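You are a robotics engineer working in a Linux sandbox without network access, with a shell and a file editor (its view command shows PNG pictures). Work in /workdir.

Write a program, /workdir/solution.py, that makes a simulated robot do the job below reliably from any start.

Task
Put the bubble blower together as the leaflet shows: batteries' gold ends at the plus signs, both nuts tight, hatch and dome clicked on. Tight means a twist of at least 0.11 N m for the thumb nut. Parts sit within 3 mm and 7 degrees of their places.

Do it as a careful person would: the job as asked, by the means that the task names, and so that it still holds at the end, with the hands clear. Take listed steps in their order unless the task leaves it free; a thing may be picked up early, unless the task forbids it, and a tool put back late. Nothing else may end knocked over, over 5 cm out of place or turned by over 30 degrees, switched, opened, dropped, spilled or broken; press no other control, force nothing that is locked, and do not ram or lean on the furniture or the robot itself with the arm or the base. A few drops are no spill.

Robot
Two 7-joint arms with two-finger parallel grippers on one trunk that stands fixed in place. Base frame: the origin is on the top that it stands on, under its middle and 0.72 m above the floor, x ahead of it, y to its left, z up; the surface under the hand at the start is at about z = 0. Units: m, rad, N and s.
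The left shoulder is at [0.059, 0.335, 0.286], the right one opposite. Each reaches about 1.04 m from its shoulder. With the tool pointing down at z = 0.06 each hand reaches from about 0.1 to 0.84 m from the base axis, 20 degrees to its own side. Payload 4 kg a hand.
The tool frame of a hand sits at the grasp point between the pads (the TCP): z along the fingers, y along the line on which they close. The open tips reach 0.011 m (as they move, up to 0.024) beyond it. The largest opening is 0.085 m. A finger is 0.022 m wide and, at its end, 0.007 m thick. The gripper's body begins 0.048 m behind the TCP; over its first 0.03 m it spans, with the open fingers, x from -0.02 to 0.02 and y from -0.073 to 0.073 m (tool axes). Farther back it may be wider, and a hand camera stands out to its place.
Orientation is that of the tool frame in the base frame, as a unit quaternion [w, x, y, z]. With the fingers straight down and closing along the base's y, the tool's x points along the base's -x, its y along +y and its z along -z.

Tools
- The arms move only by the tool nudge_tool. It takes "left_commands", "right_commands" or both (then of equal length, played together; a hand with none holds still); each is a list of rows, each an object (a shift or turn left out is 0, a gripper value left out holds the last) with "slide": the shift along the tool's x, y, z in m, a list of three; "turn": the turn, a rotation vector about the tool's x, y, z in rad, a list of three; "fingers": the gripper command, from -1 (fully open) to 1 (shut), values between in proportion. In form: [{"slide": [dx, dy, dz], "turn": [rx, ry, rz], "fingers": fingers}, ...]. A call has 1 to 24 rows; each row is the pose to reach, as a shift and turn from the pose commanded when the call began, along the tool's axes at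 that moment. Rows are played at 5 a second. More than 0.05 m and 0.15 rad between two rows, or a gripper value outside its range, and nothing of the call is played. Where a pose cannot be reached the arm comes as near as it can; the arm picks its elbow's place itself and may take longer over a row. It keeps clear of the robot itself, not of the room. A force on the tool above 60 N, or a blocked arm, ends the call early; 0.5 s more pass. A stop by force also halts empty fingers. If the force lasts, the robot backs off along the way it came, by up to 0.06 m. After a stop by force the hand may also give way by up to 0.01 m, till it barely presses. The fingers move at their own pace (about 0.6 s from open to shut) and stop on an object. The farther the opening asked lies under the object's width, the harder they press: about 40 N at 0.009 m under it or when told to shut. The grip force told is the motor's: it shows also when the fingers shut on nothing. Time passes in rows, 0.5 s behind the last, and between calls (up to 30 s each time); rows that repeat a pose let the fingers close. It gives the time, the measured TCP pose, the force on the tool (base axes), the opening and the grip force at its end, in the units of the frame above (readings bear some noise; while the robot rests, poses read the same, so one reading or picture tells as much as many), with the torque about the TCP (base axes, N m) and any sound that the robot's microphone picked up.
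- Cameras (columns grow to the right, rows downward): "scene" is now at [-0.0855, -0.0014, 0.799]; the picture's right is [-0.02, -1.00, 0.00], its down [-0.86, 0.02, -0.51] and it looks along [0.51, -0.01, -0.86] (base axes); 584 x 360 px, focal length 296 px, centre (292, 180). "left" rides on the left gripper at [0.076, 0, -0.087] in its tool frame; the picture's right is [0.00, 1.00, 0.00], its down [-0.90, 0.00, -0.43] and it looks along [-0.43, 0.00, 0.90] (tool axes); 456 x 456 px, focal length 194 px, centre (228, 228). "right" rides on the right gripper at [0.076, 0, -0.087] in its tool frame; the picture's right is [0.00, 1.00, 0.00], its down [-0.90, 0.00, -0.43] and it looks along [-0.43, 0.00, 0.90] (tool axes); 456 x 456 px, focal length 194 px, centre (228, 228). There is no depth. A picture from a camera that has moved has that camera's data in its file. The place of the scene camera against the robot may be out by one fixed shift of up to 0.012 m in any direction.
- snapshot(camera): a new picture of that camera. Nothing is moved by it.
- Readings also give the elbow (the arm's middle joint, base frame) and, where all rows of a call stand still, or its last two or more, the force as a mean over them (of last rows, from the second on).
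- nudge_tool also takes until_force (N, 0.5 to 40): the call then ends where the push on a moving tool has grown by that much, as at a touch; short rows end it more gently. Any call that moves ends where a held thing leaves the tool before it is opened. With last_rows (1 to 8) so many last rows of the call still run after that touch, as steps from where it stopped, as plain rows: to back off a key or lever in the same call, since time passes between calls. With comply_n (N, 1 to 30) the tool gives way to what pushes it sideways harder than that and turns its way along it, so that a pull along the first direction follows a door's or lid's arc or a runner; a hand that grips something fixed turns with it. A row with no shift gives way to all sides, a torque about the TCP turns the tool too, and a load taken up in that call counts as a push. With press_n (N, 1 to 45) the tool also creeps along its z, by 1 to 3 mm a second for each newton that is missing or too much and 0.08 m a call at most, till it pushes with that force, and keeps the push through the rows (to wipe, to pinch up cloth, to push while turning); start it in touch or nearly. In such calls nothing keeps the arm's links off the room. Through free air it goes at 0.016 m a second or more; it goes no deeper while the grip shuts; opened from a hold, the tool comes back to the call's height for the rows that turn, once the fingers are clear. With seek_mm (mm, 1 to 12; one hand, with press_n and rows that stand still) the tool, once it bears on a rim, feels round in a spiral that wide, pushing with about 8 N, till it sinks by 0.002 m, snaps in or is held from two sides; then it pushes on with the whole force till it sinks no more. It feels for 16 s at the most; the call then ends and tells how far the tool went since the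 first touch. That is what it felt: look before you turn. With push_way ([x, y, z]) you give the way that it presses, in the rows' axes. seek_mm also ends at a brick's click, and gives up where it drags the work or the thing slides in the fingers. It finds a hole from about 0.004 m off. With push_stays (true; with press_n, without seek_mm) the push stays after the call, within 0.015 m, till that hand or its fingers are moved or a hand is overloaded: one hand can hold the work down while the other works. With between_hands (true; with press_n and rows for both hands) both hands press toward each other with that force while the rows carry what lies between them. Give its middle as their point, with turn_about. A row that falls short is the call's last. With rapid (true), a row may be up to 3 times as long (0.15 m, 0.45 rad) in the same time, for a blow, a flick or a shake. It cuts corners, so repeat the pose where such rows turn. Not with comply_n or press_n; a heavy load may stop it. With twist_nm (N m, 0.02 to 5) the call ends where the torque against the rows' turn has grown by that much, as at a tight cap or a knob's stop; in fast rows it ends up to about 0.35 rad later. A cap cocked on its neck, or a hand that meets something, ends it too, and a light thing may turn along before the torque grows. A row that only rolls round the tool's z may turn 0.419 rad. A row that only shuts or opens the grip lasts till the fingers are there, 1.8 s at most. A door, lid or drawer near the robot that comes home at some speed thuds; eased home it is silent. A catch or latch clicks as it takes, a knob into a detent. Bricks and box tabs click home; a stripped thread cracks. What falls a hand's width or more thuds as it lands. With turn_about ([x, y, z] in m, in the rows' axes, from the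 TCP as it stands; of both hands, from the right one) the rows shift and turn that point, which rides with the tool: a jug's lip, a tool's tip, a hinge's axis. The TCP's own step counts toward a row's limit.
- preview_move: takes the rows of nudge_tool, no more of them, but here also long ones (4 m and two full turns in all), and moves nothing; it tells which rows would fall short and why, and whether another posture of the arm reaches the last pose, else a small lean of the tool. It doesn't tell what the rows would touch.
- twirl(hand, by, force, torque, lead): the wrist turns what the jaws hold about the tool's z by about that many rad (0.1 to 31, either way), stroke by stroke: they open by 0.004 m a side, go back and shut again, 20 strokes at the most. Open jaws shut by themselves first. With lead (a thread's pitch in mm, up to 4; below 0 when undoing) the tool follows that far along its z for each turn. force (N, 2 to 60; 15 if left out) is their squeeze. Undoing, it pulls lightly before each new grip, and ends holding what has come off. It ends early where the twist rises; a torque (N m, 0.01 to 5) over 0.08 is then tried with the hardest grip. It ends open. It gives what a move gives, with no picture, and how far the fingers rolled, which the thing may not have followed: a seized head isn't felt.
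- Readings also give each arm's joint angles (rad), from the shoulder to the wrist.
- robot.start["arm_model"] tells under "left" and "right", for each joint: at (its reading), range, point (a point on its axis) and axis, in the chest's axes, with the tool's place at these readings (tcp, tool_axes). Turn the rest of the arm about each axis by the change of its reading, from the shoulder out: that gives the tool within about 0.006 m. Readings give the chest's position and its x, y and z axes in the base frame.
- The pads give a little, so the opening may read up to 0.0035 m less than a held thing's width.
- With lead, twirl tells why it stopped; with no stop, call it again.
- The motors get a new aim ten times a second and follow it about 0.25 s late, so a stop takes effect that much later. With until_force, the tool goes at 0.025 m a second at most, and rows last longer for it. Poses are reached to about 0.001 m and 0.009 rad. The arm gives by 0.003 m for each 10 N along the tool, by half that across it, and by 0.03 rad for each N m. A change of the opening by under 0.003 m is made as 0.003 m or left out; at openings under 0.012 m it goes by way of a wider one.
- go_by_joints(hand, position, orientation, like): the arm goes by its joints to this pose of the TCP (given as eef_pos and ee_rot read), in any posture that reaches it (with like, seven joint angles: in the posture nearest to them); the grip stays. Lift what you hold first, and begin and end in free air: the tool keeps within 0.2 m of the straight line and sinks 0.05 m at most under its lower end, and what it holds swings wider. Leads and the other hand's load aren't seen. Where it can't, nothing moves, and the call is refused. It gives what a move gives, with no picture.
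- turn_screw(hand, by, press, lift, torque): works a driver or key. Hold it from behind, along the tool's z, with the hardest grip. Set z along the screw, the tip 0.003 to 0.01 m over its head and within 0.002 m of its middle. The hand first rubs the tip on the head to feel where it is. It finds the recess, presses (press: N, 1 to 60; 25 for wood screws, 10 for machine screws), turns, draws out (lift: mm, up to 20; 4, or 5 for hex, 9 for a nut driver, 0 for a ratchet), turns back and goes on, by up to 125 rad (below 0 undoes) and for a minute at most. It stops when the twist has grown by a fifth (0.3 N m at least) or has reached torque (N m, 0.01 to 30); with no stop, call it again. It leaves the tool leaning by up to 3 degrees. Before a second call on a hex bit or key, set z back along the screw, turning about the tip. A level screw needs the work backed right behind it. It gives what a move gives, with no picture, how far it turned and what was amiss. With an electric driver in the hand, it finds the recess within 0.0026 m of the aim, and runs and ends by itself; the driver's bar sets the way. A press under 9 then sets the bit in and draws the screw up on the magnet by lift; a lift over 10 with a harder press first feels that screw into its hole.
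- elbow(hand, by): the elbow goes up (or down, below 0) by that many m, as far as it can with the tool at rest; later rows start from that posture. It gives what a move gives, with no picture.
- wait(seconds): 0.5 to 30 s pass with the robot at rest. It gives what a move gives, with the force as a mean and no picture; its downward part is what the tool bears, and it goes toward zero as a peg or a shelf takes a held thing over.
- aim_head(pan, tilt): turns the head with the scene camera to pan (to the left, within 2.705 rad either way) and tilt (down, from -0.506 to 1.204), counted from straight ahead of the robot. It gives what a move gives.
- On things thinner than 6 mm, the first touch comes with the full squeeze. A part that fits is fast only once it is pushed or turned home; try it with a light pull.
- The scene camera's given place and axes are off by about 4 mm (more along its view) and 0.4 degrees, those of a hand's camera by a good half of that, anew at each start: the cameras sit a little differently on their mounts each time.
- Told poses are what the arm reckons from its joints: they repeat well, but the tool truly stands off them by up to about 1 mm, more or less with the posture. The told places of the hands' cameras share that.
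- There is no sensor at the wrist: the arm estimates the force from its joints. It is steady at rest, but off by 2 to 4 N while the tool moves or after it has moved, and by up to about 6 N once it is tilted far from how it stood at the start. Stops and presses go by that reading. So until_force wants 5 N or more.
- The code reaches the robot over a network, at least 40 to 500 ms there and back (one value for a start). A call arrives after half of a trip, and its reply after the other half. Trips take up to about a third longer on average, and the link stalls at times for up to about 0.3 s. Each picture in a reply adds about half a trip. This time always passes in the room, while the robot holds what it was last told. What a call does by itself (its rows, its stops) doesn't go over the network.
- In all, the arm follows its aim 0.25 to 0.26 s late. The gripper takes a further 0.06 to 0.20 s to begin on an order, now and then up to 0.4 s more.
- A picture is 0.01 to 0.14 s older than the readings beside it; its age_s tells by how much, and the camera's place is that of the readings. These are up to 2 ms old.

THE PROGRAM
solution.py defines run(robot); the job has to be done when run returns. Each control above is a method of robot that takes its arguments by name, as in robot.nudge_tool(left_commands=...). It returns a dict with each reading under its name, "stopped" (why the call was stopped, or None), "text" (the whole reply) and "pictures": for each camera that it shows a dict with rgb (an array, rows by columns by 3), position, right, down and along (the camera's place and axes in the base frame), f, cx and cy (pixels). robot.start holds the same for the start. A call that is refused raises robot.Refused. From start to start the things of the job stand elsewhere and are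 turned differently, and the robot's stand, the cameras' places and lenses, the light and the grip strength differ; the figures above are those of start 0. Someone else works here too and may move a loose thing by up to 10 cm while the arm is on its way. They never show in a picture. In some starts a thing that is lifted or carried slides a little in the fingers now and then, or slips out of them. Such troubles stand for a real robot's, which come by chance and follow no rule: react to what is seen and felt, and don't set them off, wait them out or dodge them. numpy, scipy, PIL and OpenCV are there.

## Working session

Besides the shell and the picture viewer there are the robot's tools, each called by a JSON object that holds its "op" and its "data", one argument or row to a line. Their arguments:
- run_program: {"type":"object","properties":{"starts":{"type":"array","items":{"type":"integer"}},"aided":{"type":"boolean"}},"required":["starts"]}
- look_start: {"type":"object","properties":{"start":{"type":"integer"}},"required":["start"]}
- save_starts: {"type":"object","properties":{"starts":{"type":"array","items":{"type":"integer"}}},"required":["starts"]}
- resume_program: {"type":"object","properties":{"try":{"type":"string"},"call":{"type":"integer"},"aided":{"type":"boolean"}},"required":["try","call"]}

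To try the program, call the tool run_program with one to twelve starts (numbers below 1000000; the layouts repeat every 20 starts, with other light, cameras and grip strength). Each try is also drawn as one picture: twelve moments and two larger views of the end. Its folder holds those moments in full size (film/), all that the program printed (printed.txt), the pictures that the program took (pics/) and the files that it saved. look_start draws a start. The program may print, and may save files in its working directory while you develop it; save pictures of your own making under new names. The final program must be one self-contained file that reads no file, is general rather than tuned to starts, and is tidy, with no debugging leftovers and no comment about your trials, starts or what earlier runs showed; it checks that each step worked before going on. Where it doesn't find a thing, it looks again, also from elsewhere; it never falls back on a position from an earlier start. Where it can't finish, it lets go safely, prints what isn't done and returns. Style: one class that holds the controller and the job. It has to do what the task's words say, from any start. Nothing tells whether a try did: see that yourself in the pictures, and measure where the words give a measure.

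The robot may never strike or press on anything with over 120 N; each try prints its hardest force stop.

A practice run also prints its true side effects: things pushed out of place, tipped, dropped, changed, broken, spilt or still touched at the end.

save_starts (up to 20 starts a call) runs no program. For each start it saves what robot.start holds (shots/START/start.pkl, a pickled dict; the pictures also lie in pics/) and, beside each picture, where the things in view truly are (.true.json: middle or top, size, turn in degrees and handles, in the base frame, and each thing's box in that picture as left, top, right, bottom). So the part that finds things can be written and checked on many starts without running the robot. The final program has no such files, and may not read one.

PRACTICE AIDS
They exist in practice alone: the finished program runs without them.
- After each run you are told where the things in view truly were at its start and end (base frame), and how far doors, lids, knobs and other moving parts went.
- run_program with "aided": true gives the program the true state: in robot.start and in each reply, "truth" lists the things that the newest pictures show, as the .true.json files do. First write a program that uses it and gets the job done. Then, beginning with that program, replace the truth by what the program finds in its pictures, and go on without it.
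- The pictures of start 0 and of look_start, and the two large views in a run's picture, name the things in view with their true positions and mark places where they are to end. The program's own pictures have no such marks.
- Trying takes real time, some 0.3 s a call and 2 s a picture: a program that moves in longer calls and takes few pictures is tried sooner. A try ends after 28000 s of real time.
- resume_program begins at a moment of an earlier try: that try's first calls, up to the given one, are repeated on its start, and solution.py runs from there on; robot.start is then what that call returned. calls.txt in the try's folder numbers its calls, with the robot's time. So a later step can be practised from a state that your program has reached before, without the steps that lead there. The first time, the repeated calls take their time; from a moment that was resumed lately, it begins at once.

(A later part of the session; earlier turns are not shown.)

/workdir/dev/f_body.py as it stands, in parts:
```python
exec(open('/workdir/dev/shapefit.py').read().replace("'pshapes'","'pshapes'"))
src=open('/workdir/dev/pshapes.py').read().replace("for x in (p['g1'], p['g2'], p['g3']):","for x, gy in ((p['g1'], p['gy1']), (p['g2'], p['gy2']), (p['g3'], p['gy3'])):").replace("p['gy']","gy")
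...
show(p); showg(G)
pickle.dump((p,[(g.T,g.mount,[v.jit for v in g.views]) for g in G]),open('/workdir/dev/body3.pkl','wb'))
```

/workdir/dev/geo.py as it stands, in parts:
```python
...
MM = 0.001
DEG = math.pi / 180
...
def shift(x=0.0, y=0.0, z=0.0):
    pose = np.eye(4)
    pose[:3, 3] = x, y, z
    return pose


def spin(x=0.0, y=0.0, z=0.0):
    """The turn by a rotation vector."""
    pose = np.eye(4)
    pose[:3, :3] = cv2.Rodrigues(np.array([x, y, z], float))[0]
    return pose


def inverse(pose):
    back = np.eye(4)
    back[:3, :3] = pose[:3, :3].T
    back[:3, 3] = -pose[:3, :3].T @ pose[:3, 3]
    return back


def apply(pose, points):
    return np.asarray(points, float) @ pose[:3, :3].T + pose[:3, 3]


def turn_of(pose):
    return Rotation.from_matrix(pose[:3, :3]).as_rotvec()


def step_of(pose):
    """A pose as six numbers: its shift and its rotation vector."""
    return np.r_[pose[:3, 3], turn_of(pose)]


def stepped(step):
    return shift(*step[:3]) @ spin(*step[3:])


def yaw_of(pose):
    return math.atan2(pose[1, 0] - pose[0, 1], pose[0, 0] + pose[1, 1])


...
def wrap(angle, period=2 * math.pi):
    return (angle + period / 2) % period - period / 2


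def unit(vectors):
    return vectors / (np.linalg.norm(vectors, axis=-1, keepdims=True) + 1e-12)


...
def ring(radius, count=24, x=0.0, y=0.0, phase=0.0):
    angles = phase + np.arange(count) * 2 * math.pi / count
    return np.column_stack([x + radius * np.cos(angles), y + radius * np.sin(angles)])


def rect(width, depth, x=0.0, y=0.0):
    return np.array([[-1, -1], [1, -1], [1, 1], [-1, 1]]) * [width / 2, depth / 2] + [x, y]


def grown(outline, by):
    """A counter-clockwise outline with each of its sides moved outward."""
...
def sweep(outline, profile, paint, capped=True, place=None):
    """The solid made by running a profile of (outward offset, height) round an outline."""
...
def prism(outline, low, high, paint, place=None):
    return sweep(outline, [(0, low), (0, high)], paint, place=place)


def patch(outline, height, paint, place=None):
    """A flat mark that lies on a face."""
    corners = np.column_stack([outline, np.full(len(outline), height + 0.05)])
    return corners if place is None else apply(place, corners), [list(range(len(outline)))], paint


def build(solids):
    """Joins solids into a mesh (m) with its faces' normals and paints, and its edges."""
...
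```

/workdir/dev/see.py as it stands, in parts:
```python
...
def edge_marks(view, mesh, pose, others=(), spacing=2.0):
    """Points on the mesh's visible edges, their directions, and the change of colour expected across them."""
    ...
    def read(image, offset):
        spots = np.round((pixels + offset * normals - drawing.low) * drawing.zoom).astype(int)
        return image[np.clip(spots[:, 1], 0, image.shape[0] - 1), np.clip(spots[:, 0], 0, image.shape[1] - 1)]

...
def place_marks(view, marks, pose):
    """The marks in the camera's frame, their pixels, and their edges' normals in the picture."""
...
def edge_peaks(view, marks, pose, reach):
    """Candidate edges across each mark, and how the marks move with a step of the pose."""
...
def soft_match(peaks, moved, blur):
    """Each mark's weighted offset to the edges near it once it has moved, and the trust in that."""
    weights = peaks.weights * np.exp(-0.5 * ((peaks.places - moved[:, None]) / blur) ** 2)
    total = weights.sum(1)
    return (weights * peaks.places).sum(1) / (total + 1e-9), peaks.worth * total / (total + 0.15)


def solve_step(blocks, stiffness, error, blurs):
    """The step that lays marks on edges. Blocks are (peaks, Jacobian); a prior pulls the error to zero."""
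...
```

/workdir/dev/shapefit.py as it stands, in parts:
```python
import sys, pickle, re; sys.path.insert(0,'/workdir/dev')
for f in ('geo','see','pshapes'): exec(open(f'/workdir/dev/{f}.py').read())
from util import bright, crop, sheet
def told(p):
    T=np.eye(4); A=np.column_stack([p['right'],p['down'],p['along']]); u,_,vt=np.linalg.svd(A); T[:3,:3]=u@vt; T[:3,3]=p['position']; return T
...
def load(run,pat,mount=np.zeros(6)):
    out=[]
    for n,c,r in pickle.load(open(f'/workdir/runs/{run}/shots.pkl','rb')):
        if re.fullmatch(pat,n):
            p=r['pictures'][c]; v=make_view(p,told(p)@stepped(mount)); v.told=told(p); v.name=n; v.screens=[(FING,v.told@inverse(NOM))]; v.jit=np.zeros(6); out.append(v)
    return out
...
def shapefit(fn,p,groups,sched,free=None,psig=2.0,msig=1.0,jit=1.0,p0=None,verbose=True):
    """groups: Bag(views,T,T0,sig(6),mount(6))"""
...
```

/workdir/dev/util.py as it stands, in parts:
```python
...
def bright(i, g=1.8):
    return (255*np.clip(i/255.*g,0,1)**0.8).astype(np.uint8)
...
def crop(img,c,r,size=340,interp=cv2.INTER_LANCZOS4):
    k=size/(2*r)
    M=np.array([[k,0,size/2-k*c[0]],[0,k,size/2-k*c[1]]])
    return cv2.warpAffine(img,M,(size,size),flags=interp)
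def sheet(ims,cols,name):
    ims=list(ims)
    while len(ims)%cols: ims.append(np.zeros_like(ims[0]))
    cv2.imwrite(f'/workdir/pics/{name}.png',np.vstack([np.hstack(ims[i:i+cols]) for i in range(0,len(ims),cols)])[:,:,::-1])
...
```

View /workdir/pics/p1.png

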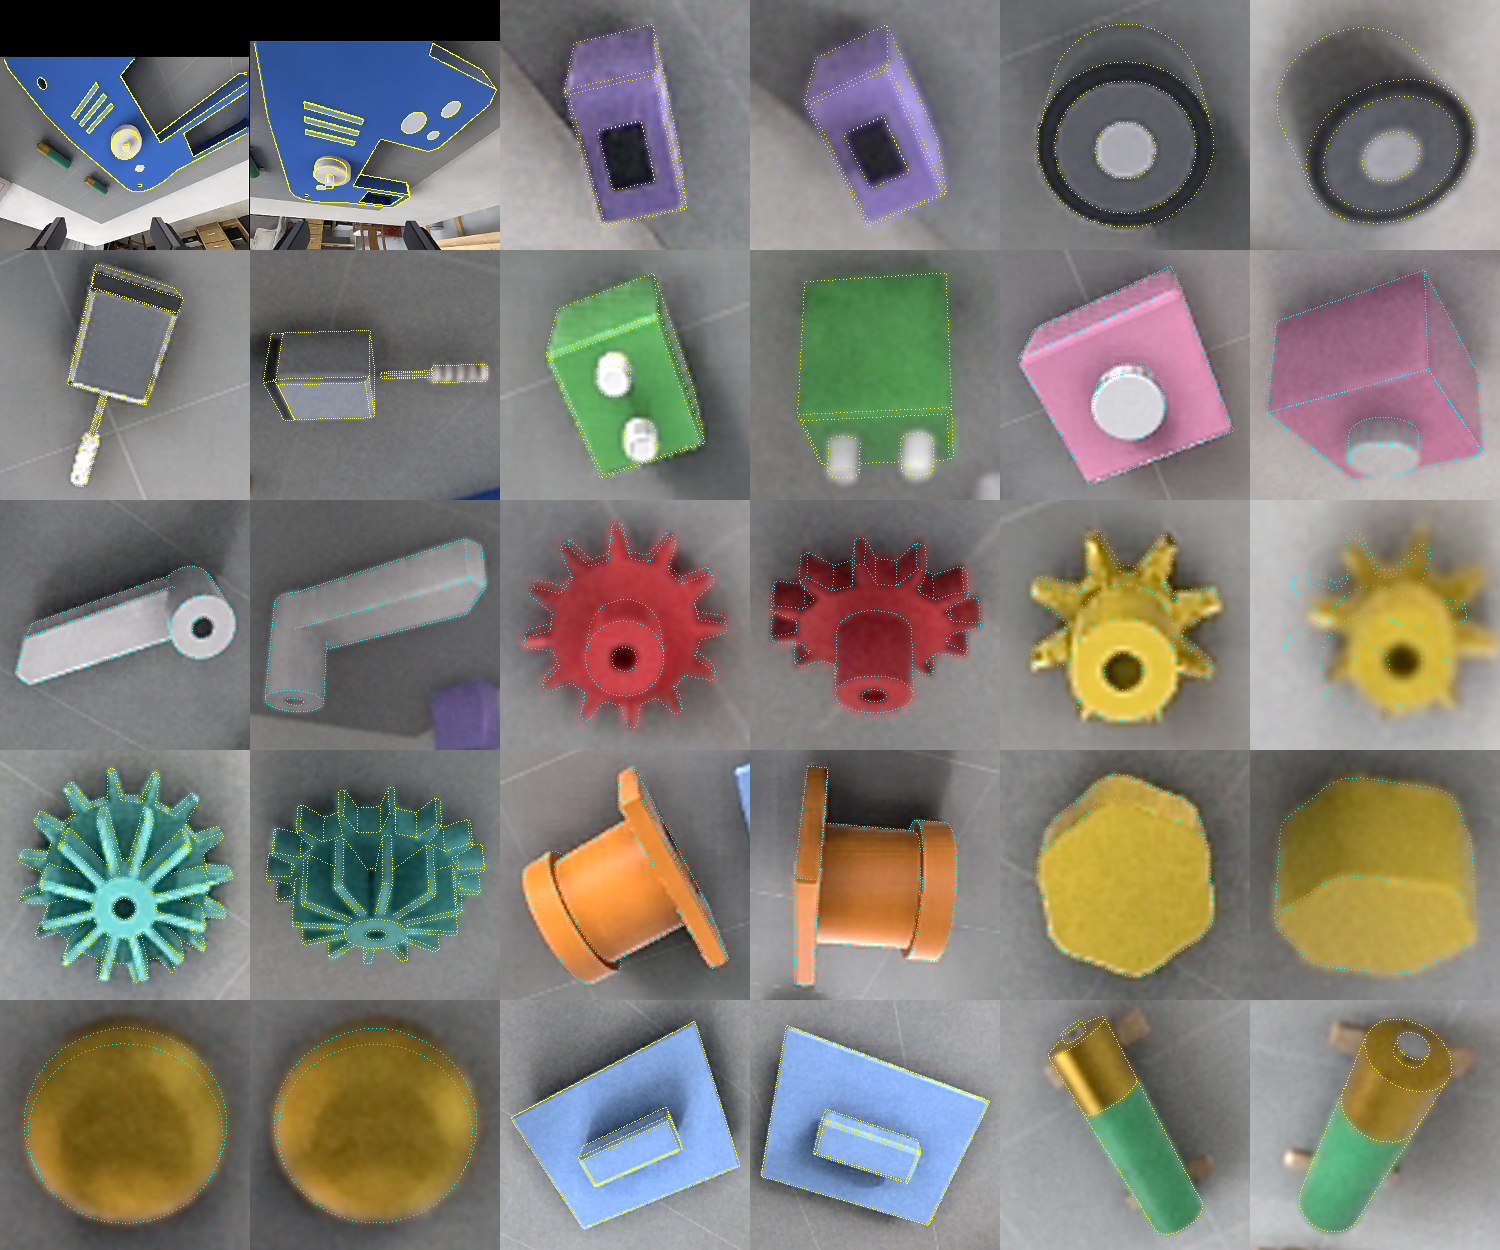

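```bash
cd /workdir/dev; python - <<'E'
import pickle, numpy as np
st=pickle.load(open('/workdir/shots/0/start.pkl','rb'))
for k,v in st.items():
    if k not in('pictures','text','truth'): print(k,v)
print(st['pictures']['left'].keys())
for s in range(20):
    st=pickle.load(open(f'/workdir/shots/{s}/start.pkl','rb')); print(s,st['chest position'],st['left_eef_pos'],st['right_eef_pos'],st['head pan, tilt'])
E
cat ../runs/006_start16/calls.txt | head -30; cat ../shots/0/pics/000_scene.true.json | head -c 900
```

```text
stopped None
t 0.0
left_eef_pos [0.4751, 0.2638, 0.2488]
left_ee_rot [0.0, 0.0, 1.0, 0.0]
left_contact_force [0.0, 0.0, 0.0]
left_moment [0.0, 0.0, 0.0]
left_width 0.0851
left_grasp_force 0.0
left_joint angles [-0.236, 0.374, -0.543, 1.651, 0.206, 1.173, 2.786]
left_elbow [0.2052, 0.3711, 0.6789]
right_eef_pos [0.4484, -0.1017, 0.2664]
right_ee_rot [0.0, 0.001, 1.0, 0.0]
right_contact_force [0.0, 0.0, 0.0]
right_moment [0.0, 0.0, 0.0]
right_width 0.0851
right_grasp_force 0.1
right_joint angles [0.173, 0.426, -0.531, 1.513, 0.222, 1.262, 2.409]
right_elbow [0.2301, -0.3069, 0.6699]
chest position [0.0002, -0.0, 0.2858]
chest axes [[1.0, -0.0002, 0.0], [0.0002, 1.0, 0.0], [0.0, 0.0, 1.0]]
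head pan, tilt [-0.019, 1.031]
arm_model {'left': {'at': [-0.23544, 0.37385, -0.54227, 1.65126, 0.20665, 1.17338, 2.78485], 'range': [[-3.05433, 3.05433], [-2.19911, 2.19911], [-3.05433, 3.05433], [0.03491, 2.53073], [-3.05433, 3.05433], [-2.04204, 2.04204], [-3.05433, 3.05433]], 'point': [[0.06, 0.33, -0.1283], [0.0587, 0.3352, 0.0], [0.132, 0.3593, 0.1959], [0.205, 0.3712, 0.3929], [0.3834, 0.2982, 0.3136], [0.4749, 0.2639, 0.2726], [0.475, 0.2639, 0.1052]], 'axis': [[0.0, 0.0, -1.0], [-0.2333, 0.9724, 0.0], [0.3551, 0.0852, 0.931], [0.2674, 0.945, -0.1884], [0.8643, -0.3216, -0.3866], [0.3491, 0.9371, 0.0008], [0.0007, 0.0006, -1.0]], 'slides': [False, False, False, False, False, False, False], 'tcp': [0.4751, 0.264, -0.0369], 'tool_axes': [[-1.0, -0.0001, -0.0007], [-0.0001, 1.0, 0.0006], [0.0007, 0.0006, -1.0]]}, 'right': {'at': [0.17209, 0.42656, -0.5311, 1.51372, 0.22166, 1.26187, 2.40908], 'range': [[-3.05433, 3.05433], [-2.19911, 2.19911], [-3.05433, 3.05433], [0.03491, 2.53073], [-3.05433, 3.05433], [-2.04204, 2.04204], [-3.05433, 3.05433]], 'point': [[0.06, -0.33, -0.1283], [0.0609, -0.3353, 0.0], [0.1478, -0.3267, 0.1916], [0.2297, -0.3069, 0.3844], [0.3736, -0.1693, 0.3224], [0.4485, -0.1018, 0.2901], [0.4484, -0.1017, 0.1227]], 'axis': [[0.0, 0.0, 1.0], [-0.1712, 0.9852, 0.0], [-0.4076, -0.0708, -0.9104], [-0.6019, 0.7706, 0.2095], [-0.7088, -0.6364, 0.3043], [-0.668, 0.7441, 0.0001], [0.0002, 0.0001, 1.0]], 'slides': [False, False, False, False, False, False, False], 'tcp': [0.4484, -0.1017, -0.0194], 'tool_axes': [[-1.0, 0.0009, 0.0002], [0.0009, 1.0, -0.0001], [-0.0002, -0.0001, -1.0]]}}
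dict_keys(['position', 'right', 'down', 'along', 'f', 'cx', 'cy', 'age_s', 'rgb'])
0 [0.0002, -0.0, 0.2858] [0.4751, 0.2638, 0.2488] [0.4484, -0.1017, 0.2664] [-0.019, 1.031]
1 [0.0002, -0.0, 0.2857] [0.4793, 0.256, 0.2611] [0.4277, -0.1696, 0.272] [0.422, 1.014]
2 [-0.0001, -0.0001, 0.2857] [0.4529, 0.3012, 0.3285] [0.4267, -0.1693, 0.328] [-0.307, 1.042]
3 [-0.0, 0.0001, 0.2857] [0.4502, 0.3043, 0.2993] [0.4574, -0.049, 0.2644] [0.178, 1.035]
4 [0.0001, 0.0001, 0.2856] [0.4875, 0.2404, 0.26] [0.4363, -0.1465, 0.2919] [-0.03, 1.031]
5 [-0.0001, 0.0, 0.2858] [0.4372, 0.3237, 0.3102] [0.369, -0.0737, 0.3203] [0.112, 1.007]
6 [0.0001, 0.0001, 0.2857] [0.4828, 0.2493, 0.2628] [0.4258, -0.1743, 0.3085] [0.374, 1.044]
7 [-0.0001, 0.0001, 0.2858] [0.4796, 0.2561, 0.2686] [0.4411, -0.1293, 0.2771] [-0.393, 0.962]
8 [0.0001, 0.0001, 0.2857] [0.3905, 0.243, 0.2996] [0.4441, -0.118, 0.3352] [0.457, 1.155]
9 [0.0001, 0.0002, 0.2858] [0.4555, 0.2968, 0.3186] [0.3652, -0.0894, 0.3509] [-0.077, 1.03]
10 [0.0001, 0.0, 0.2856] [0.4568, 0.2938, 0.2528] [0.4416, -0.1302, 0.3288] [0.103, 0.911]
11 [0.0, 0.0, 0.2858] [0.47, 0.273, 0.2915] [0.3723, -0.0593, 0.3222] [0.038, 0.944]
12 [0.0001, -0.0, 0.2859] [0.4052, 0.2169, 0.3306] [0.4427, -0.1247, 0.3099] [0.307, 1.007]
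13 [0.0, -0.0, 0.2857] [0.4811, 0.3317, 0.3332] [0.4377, -0.1421, 0.2771] [0.314, 1.026]
14 [-0.0001, -0.0, 0.2857] [0.4121, 0.3544, 0.3517] [0.3749, -0.0392, 0.3423] [-0.066, 1.028]
15 [-0.0, 0.0, 0.2858] [0.4623, 0.2849, 0.2622] [0.4495, -0.0962, 0.2491] [0.091, 0.995]
16 [-0.0, 0.0, 0.2857] [0.4181, 0.1913, 0.2908] [0.4294, -0.1663, 0.2647] [-0.11, 1.028]
17 [0.0, 0.0001, 0.2857] [0.4175, 0.1924, 0.3002] [0.452, -0.0841, 0.2526] [0.356, 1.042]
18 [0.0001, -0.0001, 0.2858] [0.4766, 0.2612, 0.3294] [0.4475, -0.1054, 0.2857] [0.424, 0.974]
19 [-0.0, 0.0, 0.2858] [0.386, 0.2499, 0.3483] [0.4447, -0.1176, 0.3009] [-0.127, 1.047]
1 1.5 s nudge_tool
2 6.1 s nudge_tool
3 9.3 s nudge_tool
4 10.6 s nudge_tool
5 10.7 s snapshot
6 12.3 s nudge_tool
7 12.4 s snapshot
8 14.1 s nudge_tool
9 14.3 s snapshot
10 15.8 s nudge_tool
11 15.9 s snapshot
12 17.7 s nudge_tool
13 17.8 s snapshot
14 19.3 s nudge_tool
15 19.5 s snapshot
16 21.0 s nudge_tool
17 21.1 s snapshot
18 22.4 s nudge_tool
19 27.1 s nudge_tool
20 31.8 s nudge_tool
21 33.0 s nudge_tool
22 34.0 s nudge_tool
23 34.9 s nudge_tool
24 36.8 s nudge_tool
25 36.9 s snapshot
26 38.8 s nudge_tool
27 39.0 s snapshot
28 41.9 s nudge_tool
29 43.7 s nudge_tool
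30 43.9 s snapshot
{"time_s": 0.0, "things": [{"name": "bubble blower body", "centre": [0.576, 0.087, 0.029], "size": [0.242, 0.174, 0.046], "yaw": 63.0, "tilt": 0, "foot_top_z": [0.006, 0.052], "box": [226, 114, 303, 161]}, {"name": "toy motor", "centre": [0.478, -0.115, 0.014], "size": [0.055, 0.02, 0.016], "yaw": 110.0, "tilt": 0, "foot_top_z": [0.006, 0.022], "box": [317, 148, 334, 157]}, {"name": "soap pump", "centre": [0.201, 0.012, 0.02], "size": [0.02, 0.016, 0.027], "yaw": -149.0, "tilt": 0, "foot_top_z": [0.006, 0.033], "box": [283, 229, 292, 240]}, {"name": "toy speaker", "centre": [0.231, 0.184, 0.011], "size": [0.024, 0.024, 0.021], "yaw": 149.0, "tilt": 0, "foot_top_z": [0.0, 0.021], "box": [222, 221, 232, 231]}, {"name": "soap tank", "centre": [0.348, 0.182, 0.014], "size": [0.032, 0.034, 0.027], "yaw": -130.0, "tilt": 0, "foot_top_z": [0.0, 0.027], "box": [223, 182, 239, 198]}, {"name": "to
```

```bash
cd /workdir/dev; cat > shapes.py <<'E'


# ---------------------------------------------------------------- the toy's parts (mm, z up from each one's foot)

BLUE, SKY, WHITE, STEEL, BRASS = (30, 60, 135), (90, 120, 165), (185, 185, 185), (120, 120, 126), (150, 110, 25)
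PINK, GREEN, PURPLE, TEAL, RED = (175, 90, 130), (50, 120, 50), (95, 70, 155), (30, 110, 100), (140, 28, 32)
YELLOW, ORANGE, BLACK, SLATE, JADE = (160, 135, 28), (165, 85, 28), (25, 25, 27), (68, 68, 73), (38, 118, 70)
GOLD, SOOT = (125, 88, 14), (38, 38, 41)
OUTLINE = np.array([
    (99, 57.5), (99, 68), (94, 73), (57, 83), (21, 87), (-91, 87), (-107, 83), (-118, 72), (-122, 55), (-120, 31),
    (-111, 7), (-111, -79), (-105, -87), (-60, -87), (-53, -79), (-53, 7), (-46.5, 7),
    (-31.5, 7), (27, 7), (27, -39.5), (33.5, -45), (70.5, -45), (77, -39.5), (77, 7), (95, 15), (99, 21), (99, 32.5)])
STUDS = [(-101, 65), (71, 61)]
PEG = (-24, 39.5)
WINDOW = (-82, -47)


def lying(height):
    return shift(z=height) @ spin(y=math.pi / 2)


def post(radius, low, high, paint, x=0.0, y=0.0, count=16):
    return prism(ring(radius, count, x, y), low, high, paint)


def block(width, depth, low, high, paint, x=0.0, y=0.0):
    return prism(rect(width, depth, x, y), low, high, paint)


def pocket(outline, floor, top):
    return sweep(outline, [(2.6, 3), (2.6, top), (1.5, top), (0, top - 1.2), (0, floor)], SKY, capped=False)


def body_solids():
    inner = grown(OUTLINE, -3)
    solids = [prism(OUTLINE, 0, 3, BLUE), block(21, 22, 0, 3, BLUE, 109.5, 45)]
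    solids += [prism(np.vstack([OUTLINE[run], inner[run][::-1]]), 0, 15, BLUE) for run in (slice(17), slice(17, None))]
    solids += [pocket(rect(27, 21, -64, 67), 9, 14), patch(rect(27, 21, -64, 67), 9, SKY),
               pocket(ring(12.8, 12, -96, 28), 3, 11), pocket(rect(13, 21, -64, 27), 3, 12),
               pocket(rect(21, 17, 59, 22), 3, 12), pocket(rect(33, 35, 52, -20), 3, 12)]
    for x, y, radius, foot, top in ((-29, 46.5, 5.6, 14, 27), (-4, 46.5, 5.6, 14, 27), (26, 46.5, 5.6, 14, 27),
                                    (-39, 21, 5, 4, 25)):
        solids += [post(radius, 3, foot, SKY, x, y),
                   sweep(ring(2, 12, x, y), [(0, foot), (0, top - 2.5), (-1, top)], STEEL)]
    for x, y in STUDS:
        solids += [post(4.5, 3, 31, SKY, x, y), sweep(ring(3.2, 16, x, y), [(0, 31), (0, 44), (-1.5, 46)], WHITE)]
    for x, plus in ((-95, -1), (-69, 1)):
        solids += [block(10, 51, 3, 11, SKY, x, -47), patch(rect(8, 2, x, -47 + 17 * plus), 11, WHITE),
                   patch(rect(2, 8, x, -47 + 17 * plus), 11, WHITE)]
        for end in (-1, 1):
            solids += [block(2.2, 6, 3, 18, SKY, x + side, -47 + 19 * end) for side in (-8.6, 8.6)]
            solids.append(block(9.5, 2.5, 3, 21, BRASS if end == plus else STEEL, x, -47 + 27.1 * end))
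    guide = np.array([(87.6, 11), (90.6, 11), (90.6, 18.6), (95.7, 18.6), (95.7, 21.5), (87.6, 21.5)])
    return solids + [prism((guide * [1, side] + [0, 45])[::side], 3, 15, SKY) for side in (-1, 1)]


def cover_solids():
    dots = ((6, -69.5, 46.3), (8, 46, -9), (5, 61, -25), (4, 42, -30))
    return [prism(OUTLINE, 0, 20.5, BLUE), post(16.2, 20.5, 30.4, WHITE, *PEG, 32), post(4, 30.4, 40, WHITE, *PEG),
            patch(rect(42, 58, *WINDOW), 20.5, SOOT),
            *[patch(ring(radius, 20, x, y), 20.5, WHITE) for radius, x, y in dots],
            *[patch(ring(3.7, 16, x, y), 20.5, BLACK) for x, y in STUDS],
            *[block(4, 38, 20.5, 21.2, SKY, x, 44.4) for x in (16.6, 26.6, 36.6)]]


def gear_solids(count, paint, phase=0.0):
    pitch = 1.25 * count
    tooth = np.array([(pitch - 2.8, -1.7), (pitch + 2, -0.6), (pitch + 2, 0.6), (pitch - 2.8, 1.7)])
    teeth = np.vstack([tooth @ spin(z=phase + 2 * math.pi * k / count)[:2, :2].T for k in range(count)])
    return [prism(teeth, 0, 5.8, paint), post(6, 5.8, 17, paint, count=24), patch(ring(2.2, 12), 17, BLACK)]


def part_solids():
    lobes = ring(1, 36) * (12.8 + 0.7 * np.cos(np.arange(36) * math.pi / 3))[:, None]
    blades = [prism(rect(11.3, 1.6, 10.65), 5.8, 16, TEAL, spin(z=k * math.pi / 6)) for k in range(12)]
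    arm = np.array([(-5.8, -3), (-5.8, -39.4), (2.2, -46), (5.8, -43.5), (5.8, -3)])
    return {
        "body": body_solids(),
        "cover": cover_solids(),
        "switch": [block(12, 20, 0, 22, PURPLE), block(5.5, 7.5, 22, 24, BLACK)],
        "speaker": [post(12, 0, 20, SOOT, count=32), patch(ring(9.7, 24), 20.4, SLATE),
                    patch(ring(4.2, 16), 20.8, WHITE)],
        "motor": [block(23, 19.8, 0, 15.6, SLATE, 1.3), block(3, 19.8, 0, 15.6, BLACK, -11.7),
                  prism(ring(1, 8), 13, 27.7, STEEL, lying(8)), prism(ring(2.2, 12), 27.7, 41.7, WHITE, lying(8))],
        "nozzle": [block(4, 36, 0, 27.5, ORANGE, 2), patch(ring(8.6, 24), 28, BLACK, lying(13.8)),
                   sweep(ring(12, 32), [(0, 4), (0, 22), (2, 22), (2, 28)], ORANGE, place=lying(13.8))],
        "tank": [block(31.7, 33.7, 0, 21.6, PINK), post(7, 21.6, 27, WHITE, count=24)],
        "pump": [block(20, 16, 0, 21.8, GREEN), *[post(2.2, 21.8, 26.7, WHITE, x, 0, 12) for x in (-5, 5)]],
        "trigger": [post(6.5, 0, 25, WHITE, count=24), patch(ring(2.2, 12), 25, SOOT), prism(arm, 0, 10, WHITE)],
        "fan": gear_solids(16, TEAL) + blades,
        "small gear": gear_solids(8, YELLOW, math.pi / 8),
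        "large gear": gear_solids(12, RED),
        "battery": [prism(ring(7, 20), -25, 9.6, JADE, lying(7)), prism(ring(7, 20), 9.6, 23.2, BRASS, lying(7)),
                    prism(ring(2.7, 12), 23.2, 25, STEEL, lying(7))],
        "nut": [prism(lobes, 0, 14.7, YELLOW)],
        "dome": [sweep(ring(16, 32), [(0, 0), (0, 10), (-2, 14), (-7, 16)], GOLD)],
        "hatch": [block(48, 64, 5, 7, SKY), block(11.6, 31.6, 7, 19.5, SKY)],
    }
E
cat > arm.py <<'E'


# ---------------------------------------------------------------- the arms and their grippers

HANDS = ("left", "right")
DOWN = np.diag([-1.0, 1.0, -1.0, 1.0])
WIDEST = 0.085


def frame(axes, position):
    """The pose with these axes (as rows) at this position."""
    pose = shift(*position)
    pose[:3, :3] = Rotation.from_matrix(np.array(axes, float).T).as_matrix()
    return pose


def read_arm(model, chest):
    return Bag(rest=np.array(model["at"]), limits=np.array(model["range"]), points=apply(chest, model["point"]),
               axes=unit(np.array(model["axis"]) @ chest[:3, :3].T),
               tool=chest @ frame(model["tool_axes"], model["tcp"]))


def forward(arm, joints):
    """The tool's pose, and a point and the direction of each joint's axis."""
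    pose, points, axes = np.eye(4), [], []
    for point, axis, angle in zip(arm.points, arm.axes, joints - arm.rest):
        points.append(pose[:3, :3] @ point + pose[:3, 3])
        axes.append(pose[:3, :3] @ axis)
        turn = spin(*(axis * angle))
        turn[:3, 3] = point - turn[:3, :3] @ point
        pose = pose @ turn
    return pose @ arm.tool, np.array(points), np.array(axes)


def follow(arm, joints, target, rounds=12):
    """The nearest joint angles that bring the tool to the target, and whether they do."""
    for _ in range(rounds):
        pose, points, axes = forward(arm, joints)
        error = np.r_[target[:3, 3] - pose[:3, 3], 0.3 * cv2.Rodrigues(target[:3, :3] @ pose[:3, :3].T)[0].ravel()]
        if np.linalg.norm(error) < MM:
            return joints, True
        jacobian = np.vstack([np.cross(axes, pose[:3, 3] - points).T, 0.3 * axes.T])
        step = jacobian.T @ np.linalg.solve(jacobian @ jacobian.T + 2e-4 * np.eye(6), error)
        joints = joints + step * min(1, 0.5 / np.abs(step).max())
    return joints, False


def slack(arm, joints):
    """How far the joints are from their limits, and the elbow from being straight (rad)."""
    return min((joints - arm.limits[:, 0]).min(), (arm.limits[:, 1] - joints).min(), joints[3] - 0.2)


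def posture(arm, target):
    """The elbow-up joint angles for a pose of the tool, and their slack (below zero if out of reach)."""
    wrist = apply(target @ inverse(arm.tool), arm.points[5]) - arm.points[1]
    if np.linalg.norm(wrist) > np.linalg.norm(np.diff(arm.points[[1, 3, 5]], axis=0), axis=1).sum():
        return arm.rest, -1.0
    joints = np.array([0, 0.5, 0, 1.6, 0, 1.0, 0])
    joints[0] = math.atan2(wrist[1], wrist[0]) * arm.axes[0, 2]
    pose, _, axes = forward(arm, joints)
    joints[6] = swing_and_roll(pose, target)[1] * np.sign(axes[6] @ pose[:3, 2])
    joints, reached = follow(arm, joints, target)
    joints[6] = wrap(joints[6])
    return joints, slack(arm, joints) if reached else -1.0


def swing_and_roll(start, end):
    """The turn from one pose to another, as a swing of the tool's z and a roll about it."""
    axis = np.cross(start[:3, 2], end[:3, 2])
    swing = unit(axis) * math.atan2(np.linalg.norm(axis), start[:3, 2] @ end[:3, 2])
    return swing, yaw_of(inverse(spin(*swing) @ start) @ end)


def line(start, end, step=0.045, laps=0):
    """Evenly spaced poses from start to end. Laps add whole turns to the roll."""
    swing, roll = swing_and_roll(start, end)
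    roll += 2 * math.pi * laps
    way = end[:3, 3] - start[:3, 3]
    count = math.ceil(max(np.linalg.norm(way) / step, math.hypot(np.linalg.norm(swing), roll) / 0.135, 1))
    poses = []
    for share in np.arange(1, count + 1) / count:
        poses.append(spin(*(share * swing)) @ start @ spin(z=share * roll))
        poses[-1][:3, 3] = start[:3, 3] + share * way
    return poses


def tip_of(width):
    """How far the fingertips reach beyond the TCP at an opening."""
    return math.sqrt(0.0575 ** 2 - (width / 2 - 0.0057) ** 2) - 0.033


def gripper_boxes(width):
    """Boxes (low and high corner, tool's frame) round one half of the hand; the other half mirrors them."""
    half, tip = width / 2 / MM, tip_of(width) / MM
    return MM * np.array([
        [(-11, half, tip - 38), (11, half + 8, tip)], [(-7.5, half, tip - 38), (7.5, half + 13.5, tip - 6)],
        [(-15, half - 1, tip - 60), (15, half + 18, tip - 36)], [(-15, half, -50), (15, half + 36, tip - 42)],
        [(-20, 0, -100), (20, 73, -48)], [(-54, 0, -125), (40, 40, -82)], [(40, 0, -130), (102, 18, -82)],
        [(-46, 0, -172), (88, 52, -125)], [(-48, 0, -360), (48, 48, -172)]])


def clearance(tool, width, points):
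    """The least distance from the hand to these points, below zero if one lies inside it."""
    local = apply(inverse(tool), points)
    local[:, 1] = np.abs(local[:, 1])
    boxes = gripper_boxes(width)
    near = local[((local > boxes[:, 0].min(0) - 0.03) & (local < boxes[:, 1].max(0) + 0.03)).all(1), None]
    beyond = np.maximum(boxes[:, 0] - near, near - boxes[:, 1])
    return (np.linalg.norm(np.maximum(beyond, 0), axis=2) + np.minimum(beyond.max(2), 0)).min(initial=0.03)


def gripper_meshes(width):
    """The pads as they show to the hand's camera, and the links behind them, which only hide things."""
    half, tip = width / 2 / MM, tip_of(width) / MM
    links = np.array([(half - 0.5, tip - 38), (6, -70), (6, -100), (75, -100), (75, -60), (half + 34, tip - 41),
                      (half + 14, tip - 36)])
    pads, rest = [], [block(30, 84, -100, -48, BLACK)]
    for side in (np.eye(4), spin(z=math.pi)):
        pads += [prism(rect(22, 1.3, 0, half + 0.65), tip - 37.5, tip, SOOT, side),
                 prism(rect(22, 6.3, 0, half + 4.45), tip - 37.5, tip, STEEL, side)]
        rest += [prism(rect(14, 6, 0, half + 10.6), tip - 38, tip - 6, BLACK, side),
                 prism(links, -15, 15, BLACK, side @ frame([(0, 1, 0), (0, 0, 1), (1, 0, 0)], (0, 0, 0)))]
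    return build(pads), build(rest)
E
cat > f_fing.py <<'E'
exec(open('/workdir/dev/shapefit.py').read())
for f in ('shapes','arm'): exec(open(f'/workdir/dev/{f}.py').read())
_,gs=pickle.load(open('/workdir/dev/body3.pkl','rb'))
mount=gs[1][1]
V=load('006_start16','fing.*',mount)
st=pickle.load(open(f'/workdir/shots/16/start.pkl','rb'))
def quat(r,h):
    q=r[h+'_ee_rot']; T=np.eye(4); T[:3,:3]=Rotation.from_quat([*q[1:],q[0]]).as_matrix(); T[:3,3]=r[h+'_eef_pos']; return T
N=inverse(quat(st,'left'))@told(st['pictures']['left'])
ims=[]
for v in V:
    w=float(v.name.split('_')[1]); v.camera=N@stepped(mount); pads,rest=gripper_meshes(w); v.screens=[]
    T=np.eye(4)
    for reach,blurs in ((4,[2,1.5,1]),(2,[0.8,0.6,0.5])):
        m=edge_marks(v,pads,T,[(rest,T)]); pk=edge_peaks(v,m,T,reach)
        s,_=solve_step([(pk,pk.by_pose)],np.diag(1/np.array([2e-3]*3+[1e-5]*3)**2),step_of(T),blurs); T=T@stepped(s)
    print(w,np.round(T[:3,3]*1000,2), soft_match(pk,pk.by_pose@s,0.5)[1].sum()/pk.worth.sum())
    im=crop(bright(v.rgb,2.5),(228,300),100,600,cv2.INTER_CUBIC)
    for mesh,o,c in((pads,rest,(255,0,0)),(rest,pads,(0,255,0))):
        m=edge_marks(v,mesh,T,[(o,T)],1.0); _,px,_=place_marks(v,m,T)
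        for q in (px-(228,300))*3+300: cv2.circle(im,(int(round(q[0])),int(round(q[1]))),0,c,-1)
    ims.append(im)
sheet(ims[:6],3,'p1')
E
python f_fing.py
```

```text
0.0852 [ 1.07 -0.35 -0.25] 0.6360966709387522
0.0644 [ 0.8  -0.36 -0.95] 0.6419092551904132
0.0424 [ 0.72 -0.35 -2.57] 0.6483706963171241
0.0304 [ 0.57 -0.37 -2.62] 0.6735680917036714
0.0172 [ 1.14 -0.37 -3.52] 0.6709056084641752
0.0085 [-1.44 -0.38  0.45] 0.670324659443339
0.0 [-2.54 -0.27  2.45] 0.47152687425211653
```

View /workdir/pics/p1.png

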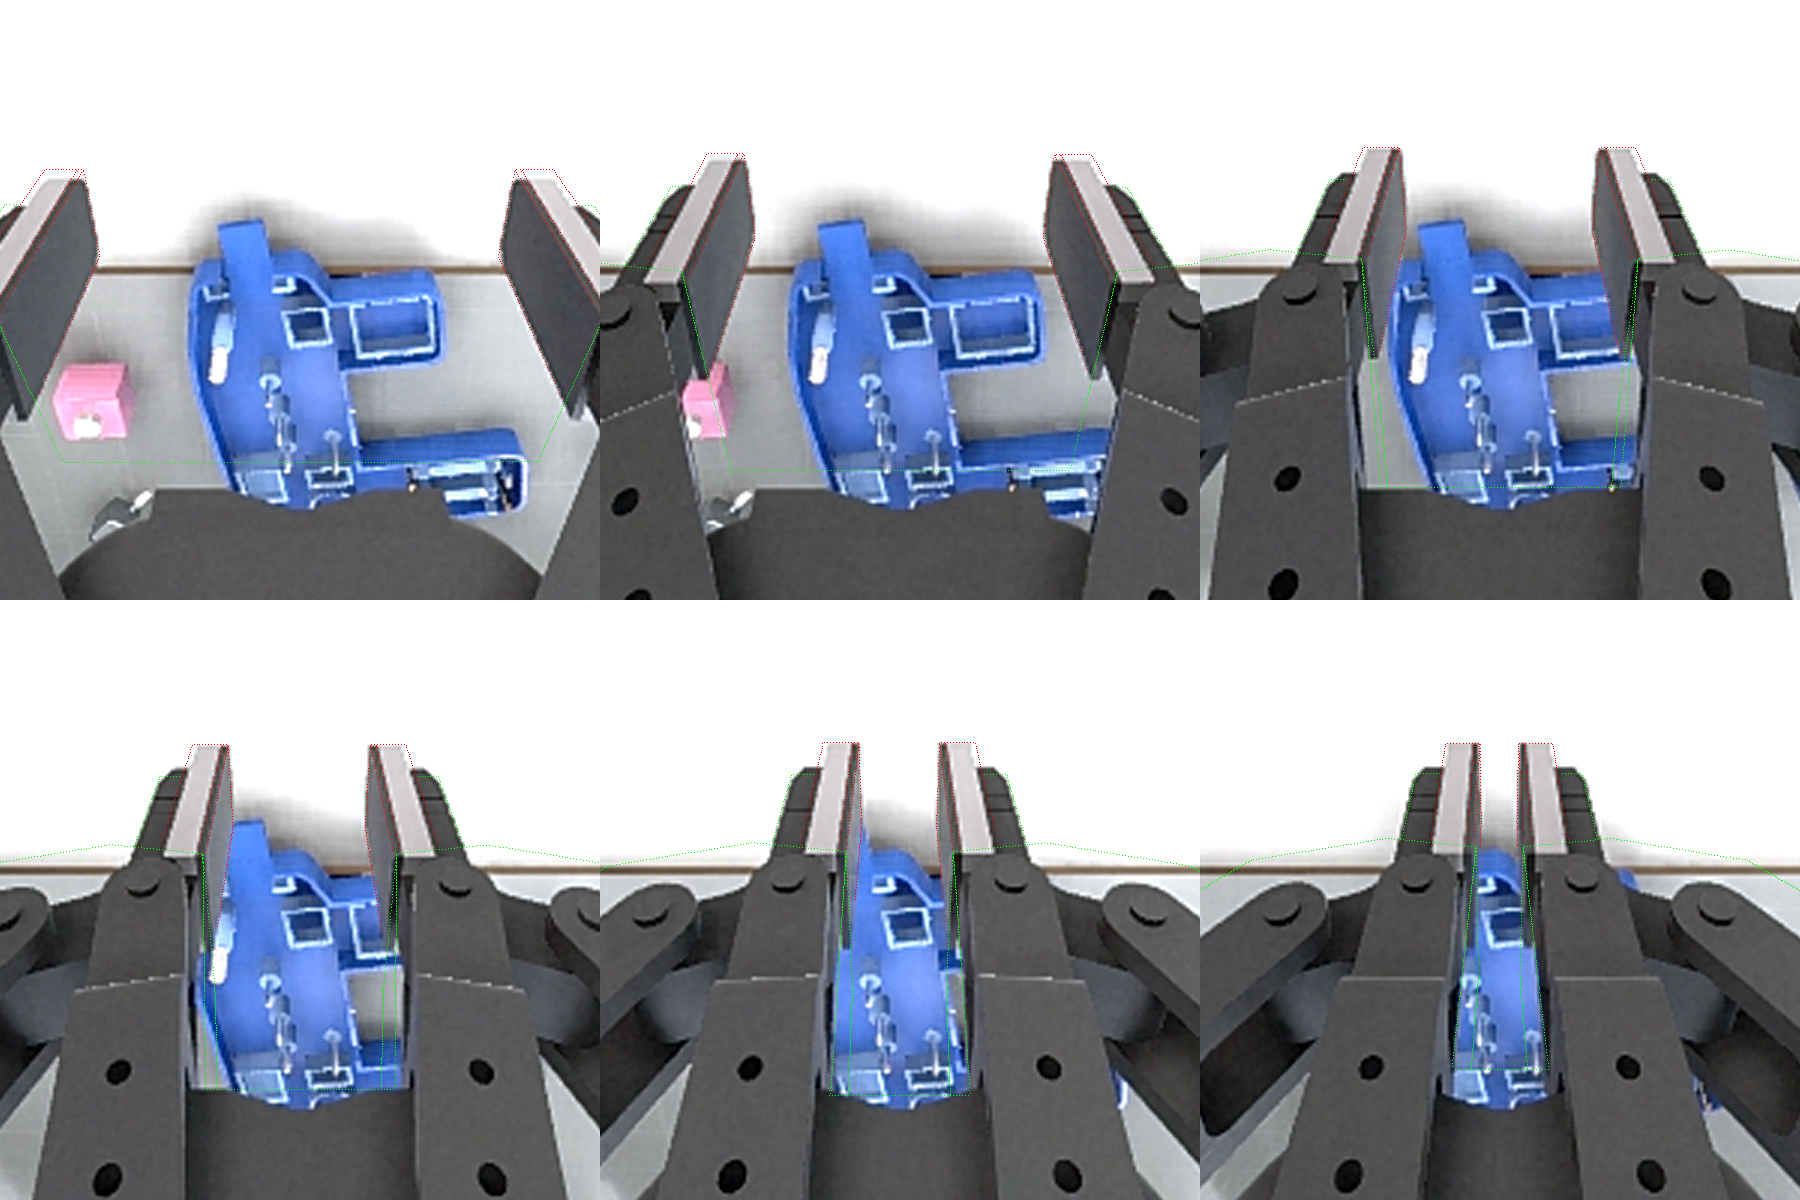

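```bash
cd /workdir/dev; python - <<'E'
s=open('arm.py').read()
i=s.index('def gripper_meshes')
s=s[:i]+'''def gripper_mesh(width):
    """What the fingers and their links hide from the hand's own camera."""
    half, tip = width / 2 / MM, tip_of(width) / MM
    links = np.array([(half - 0.5, tip - 38), (8, -70), (8, -100), (75, -100), (75, -60), (half + 34, tip - 41),
                      (half + 14, tip - 37)])
    pad = np.array([(-11, -38), (11, -38), (11, -2), (9, 0), (-9, 0), (-11, -2)]) + [0, tip]
    solids = [block(30, 84, -100, -48, BLACK)]
    for side in (np.eye(4), spin(z=math.pi)):
        solids += [prism(pad, -half - 7.2, -half, SLATE, side @ spin(x=math.pi / 2)),
                   prism(rect(14, 6, 0, half + 10.2), tip - 38, tip - 6, BLACK, side),
                   prism(links, -14, 14, BLACK, side @ frame([(0, 1, 0), (0, 0, 1), (1, 0, 0)], (0, 0, 0)))]
    return build(solids)
'''
open('arm.py','w').write(s)
E
cat > x1.py <<'E'


import pickle, time
class X:
    def __init__(self, robot):
        self.robot, self.state = robot, robot.start
        chest = frame(self.state["chest axes"], self.state["chest position"])
        self.arms = {hand: read_arm(self.state["arm_model"][hand], chest) for hand in HANDS}
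        self.shots = []
    def tool(self, hand):
        w, x, y, z = self.state[hand + "_ee_rot"]
        return frame(Rotation.from_quat([x, y, z, w]).as_matrix().T, self.state[hand + "_eef_pos"])
    def joints(self, hand):
        return np.array(self.state[hand + "_joint angles"])
    def rows(self, hand, poses, fingers=None):
        back = inverse(self.tool(hand))
        steps = [step_of(back @ pose).tolist() for pose in poses]
        return [{"slide": s[:3], "turn": s[3:], **({} if fingers is None else {"fingers": fingers})} for s in steps]
    def play(self, hand, poses, fingers=None, **options):
        for first in range(0, len(poses), 24):
            self.state = self.robot.nudge_tool(**{hand + "_commands": self.rows(hand, poses[first:first + 24], fingers)}, **options)
            if self.state["stopped"]:
                return False
        return True
    def route(self, hand, target, step=0.045):
        best = None
        for laps in (0, -1 if swing_and_roll(self.tool(hand), target)[1] > 0 else 1):
            poses = line(self.tool(hand), target, step, laps)
            joints, least = self.joints(hand), 9
            for pose in poses:
                joints, ok = follow(self.arms[hand], joints, pose)
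                least = min(least, slack(self.arms[hand], joints) if ok else -1)
            if best is None or least > best[0]: best = least, poses, joints
            if least > 0.05: break
        return best
    def move(self, hand, target, step=0.045, fingers=None, say=True, **options):
        least, poses, joints = self.route(hand, target, step)
        t0 = time.time()
        self.play(hand, poses, fingers, **options)
        if say: print(hand, len(poses), 'slack', round(least, 2), self.err(hand, target), 'dq', np.abs(joints - self.joints(hand)).max().round(2), self.state['stopped'], 'F', self.state[hand + '_contact_force'], 'real', round(time.time() - t0, 2))
    def err(self, hand, target):
        T = self.tool(hand)
        return f"{np.round((T[:3, 3] - target[:3, 3]) * 1000, 1)} {np.round(turn_of(T @ inverse(target)) / DEG, 2)}"
    def snap(self, hand, name):
        t0 = time.time()
        rep = self.robot.snapshot(camera=hand); p = rep['pictures'][hand]
        self.shots.append(dict(name=name, hand=hand, picture=p, tool=self.tool(hand), width=self.state[hand + '_width'], truth=rep.get('truth')))
        N = inverse(self.tool(hand)) @ frame([p['right'], p['down'], p['along']], p['position'])
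        print('   N', np.round(N[:3, 3] * 1000, 2), np.round(turn_of(N) / DEG, 2), 'real', round(time.time() - t0, 2))

def at(x, y, z, yaw, tilt=0):
    return shift(x, y, z) @ spin(z=yaw * DEG) @ spin(y=-tilt * DEG) @ DOWN

def run(robot):
    x = X(robot)
    x.move('right', at(0.3, -0.38, 0.42, 30))
    h = 'left'
    for yaw in (-90, 60):
        T = at(0.55, 0.1, 0.11, yaw)
        x.move(h, shift(z=0.04) @ T); x.move(h, T)
        for k in range(3): x.move(h, T)
        x.snap(h, 'a')
        for d in ((0.001, 0, 0), (0, 0.0005, 0), (0, 0, 0)):
            x.move(h, shift(*d) @ T); x.move(h, shift(*d) @ T)
        print('down')
        x.move(h, shift(z=-0.005) @ T, 0.001); x.move(h, shift(z=-0.01) @ T, 0.001); x.move(h, shift(z=-0.025) @ T, 0.0015, until_force=8)
        x.snap(h, 'b')
        x.state = robot.wait(seconds=2); print(x.err(h, shift(z=-0.025) @ T), x.state[h + '_contact_force'])
        print(x.joints(h), posture(x.arms[h], x.tool(h)))
        x.state = robot.elbow(hand=h, by=0.2); print(x.state['text'][:100], x.joints(h), x.err(h, shift(z=-0.025) @ T))
    print(x.state['text'])
    for T in (at(0.85, 0, 0.05, 0), at(0.4, 0, 0.1, 90), at(0.07, 0.0, 0.1, 90)):
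        r = robot.preview_move(left_commands=x.rows(h, [T])); print({k: v for k, v in r.items() if k != 'truth'})
    T = at(0.3, 0.0, 0.2, -120); q, s = posture(x.arms[h], T)
    t0 = time.time(); t1 = x.state['t']
    x.state = robot.go_by_joints(hand=h, position=T[:3, 3].tolist(), orientation=np.roll(Rotation.from_matrix(T[:3, :3]).as_quat(), 1).tolist(), like=q.tolist())
    print(q, x.joints(h), x.err(h, T), x.state['t'] - t1, time.time() - t0)
    x.snap(h, 'c')
    x.move(h, at(0.15, -0.1, 0.1, -120)); x.snap(h, 'd')
E
cat geo.py shapes.py see.py arm.py x1.py > ../solution.py
```

```text
(no output)
```

{"op": "run_program", "data": {
  "starts": [0],
  "aided": true
}}

```text
start 0: the program ran to its end; ended at 84 s after 47 calls; force stops 0; side effects: none; picture: runs/007_start0/film.png
truly, at the start (base frame, m): bubble blower body middle [0.576, 0.087, 0.029], turned 63.0 degrees; toy motor middle [0.478, -0.115, 0.014], turned 110.0 degrees; soap pump middle [0.201, 0.012, 0.02], turned -149.0 degrees; toy speaker middle [0.231, 0.184, 0.011], turned 149.0 degrees; soap tank middle [0.348, 0.182, 0.014], turned -130.0 degrees; toy trigger middle [0.135, 0.047, 0.019], turned -38.0 degrees; large gear middle [0.403, 0.073, 0.015], turned 32.0 degrees; small gear middle [0.175, 0.204, 0.009], turned 33.0 degrees; bubble blower cover middle [0.866, 0.098, 0.026], turned 153.0 degrees; fan wheel middle [0.26, 0.014, 0.015], turned 17.0 degrees; bubble nozzle middle [0.09, -0.099, 0.02], turned -24.0 degrees; battery middle [0.84, -0.086, 0.013], turned 180.0 degrees; toy switch middle [0.081, 0.09, 0.019], turned 156.0 degrees; battery middle [0.755, -0.086, 0.013], turned 180.0 degrees; thumb nut middle [0.403, -0.123, 0.014],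 turned -29.0 degrees; thumb nut middle [0.287, -0.119, 0.014], turned -48.0 degrees
truly, at the end (base frame, m): bubble blower body middle [0.576, 0.087, 0.029], turned 63.0 degrees; toy motor middle [0.478, -0.115, 0.014], turned 110.0 degrees; soap pump middle [0.201, 0.012, 0.02], turned -149.0 degrees; toy speaker middle [0.231, 0.184, 0.011], turned 149.0 degrees; soap tank middle [0.348, 0.182, 0.014], turned -130.0 degrees; toy trigger middle [0.135, 0.047, 0.019], turned -38.0 degrees; large gear middle [0.403, 0.073, 0.015], turned 32.0 degrees; small gear middle [0.175, 0.204, 0.009], turned 33.0 degrees; bubble blower cover middle [0.866, 0.098, 0.026], turned 153.0 degrees; fan wheel middle [0.26, 0.014, 0.015], turned 17.0 degrees; bubble nozzle middle [0.09, -0.099, 0.02], turned -24.0 degrees; battery middle [0.84, -0.086, 0.013], turned 180.0 degrees; toy switch middle [0.081, 0.09, 0.019], turned 156.0 degrees; battery middle [0.755, -0.086, 0.013], turned 180.0 degrees; thumb nut middle [0.403, -0.123, 0.014], turned -29.0 degrees; thumb nut middle [0.287, -0.119, 0.014], turned -48.0 degrees
 1.65984463]), np.float64(1.0664640971087689))
t: 69.3
left_eef_pos: [0.5497, 0.0999, 0.0856]
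left_ee_rot: [0.0, -0.501, 0.866, 0.0]
left_contact_f [ 0.318  0.785 -0.209  1.456  0.187  0.92   1.513] [-0.3 -0.1  0.6] [0.  0.  0.1]
t: 69.3
left_eef_pos: [0.5497, 0.0999, 0.0856]
left_ee_rot: [0.0, -0.501, 0.866, 0.0]
left_contact_force: [0.0, 0.3, 0.5]
left_moment: [-0.24, 0.15, 0.12]
left_width: 0.0851
left_grasp_force: 0.1
left_joint angles: [0.318, 0.785, -0.209, 1.456, 0.187, 0.92, 1.513]
left_elbow: [0.343, 0.243, 0.5839]
left hand out of reach, approached as far as the arm can: row 1
right_eef_pos: [0.3006, -0.38, 0.42]
right_ee_rot: [-0.001, -0.261, 0.965, -0.003]
right_contact_force: [0.9, -0.9, -1.2]
right_moment: [0.36, 0.19, 0.26]
right_width: 0.0851
right_grasp_force: 0.0
right_joint angles: [-0.178, -0.162, 0.019, 1.642, 0.009, 1.66, -2.414]
right_elbow: [-0.008, -0.3229, 0.7009]
chest position: [0.0002, -0.0, 0.2858]
chest axes: [[1.0, 0.0, 0.0], [0.0, 1.0, 0.0], [0.0, 0.0, 1.0]]
head pan, tilt: [-0.019, 1.031]
{'stopped': None, 'text': 'left hand would fall short: row 1 (row 1: joint 4 at its end (1 is at the shoulder); short by 0.125 m and 0.401 rad; no clear posture reaches the last pose from here)', 'left hand would fall short': 'row 1 (row 1: joint 4 at its end (1 is at the shoulder); short by 0.125 m and 0.401 rad; no clear posture reaches the last pose from here)', 'pictures': {}}
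{'stopped': None, 'text': 'every row is in reach', 'every row is in reach': '', 'pictures': {}}
{'stopped': None, 'text': "left hand would fall short: row 1 (row 1: the arm would meet the robot's body; short by 0.018 m and 0.017 rad; no clear posture reaches the last pose from here; it does with the tool turned by [0.0, 0.524, 0.0] rad about the base axes)", 'left hand would fall short': "row 1 (row 1: the arm would meet the robot's body; short by 0.018 m and 0.017 rad; no clear posture reaches the last pose from here; it does with the tool turned by [0.0, 0.524, 0.0] rad about the base axes)", 'pictures': {}}
[ 9.35846459e-01  3.50419914e-01 -4.27723617e-03  1.79766362e+00
  1.74186742e-03  9.93455785e-01 -1.98823920e+00] [ 0.958  0.351  0.024  1.798 -0.007  0.991 -1.977] [ 0.6 -0.  -0.1] [ 0.06 -0.1  -0.1 ] 11.700000000000003 12.266966342926025
   N [ 75.34  -0.61 -86.57] [-20.08 -19.87  88.42] real 1.57
left 5 slack 0.63 [ 0.3 -0.3  0.3] [ 0.06 -0.1  -0.1 ] dq 0.03 None F [-0.2, 0.6, 1.0] real 2.87
   N [ 75.39  -0.53 -87.07] [-20.06 -19.87  88.45] real 1.17
```

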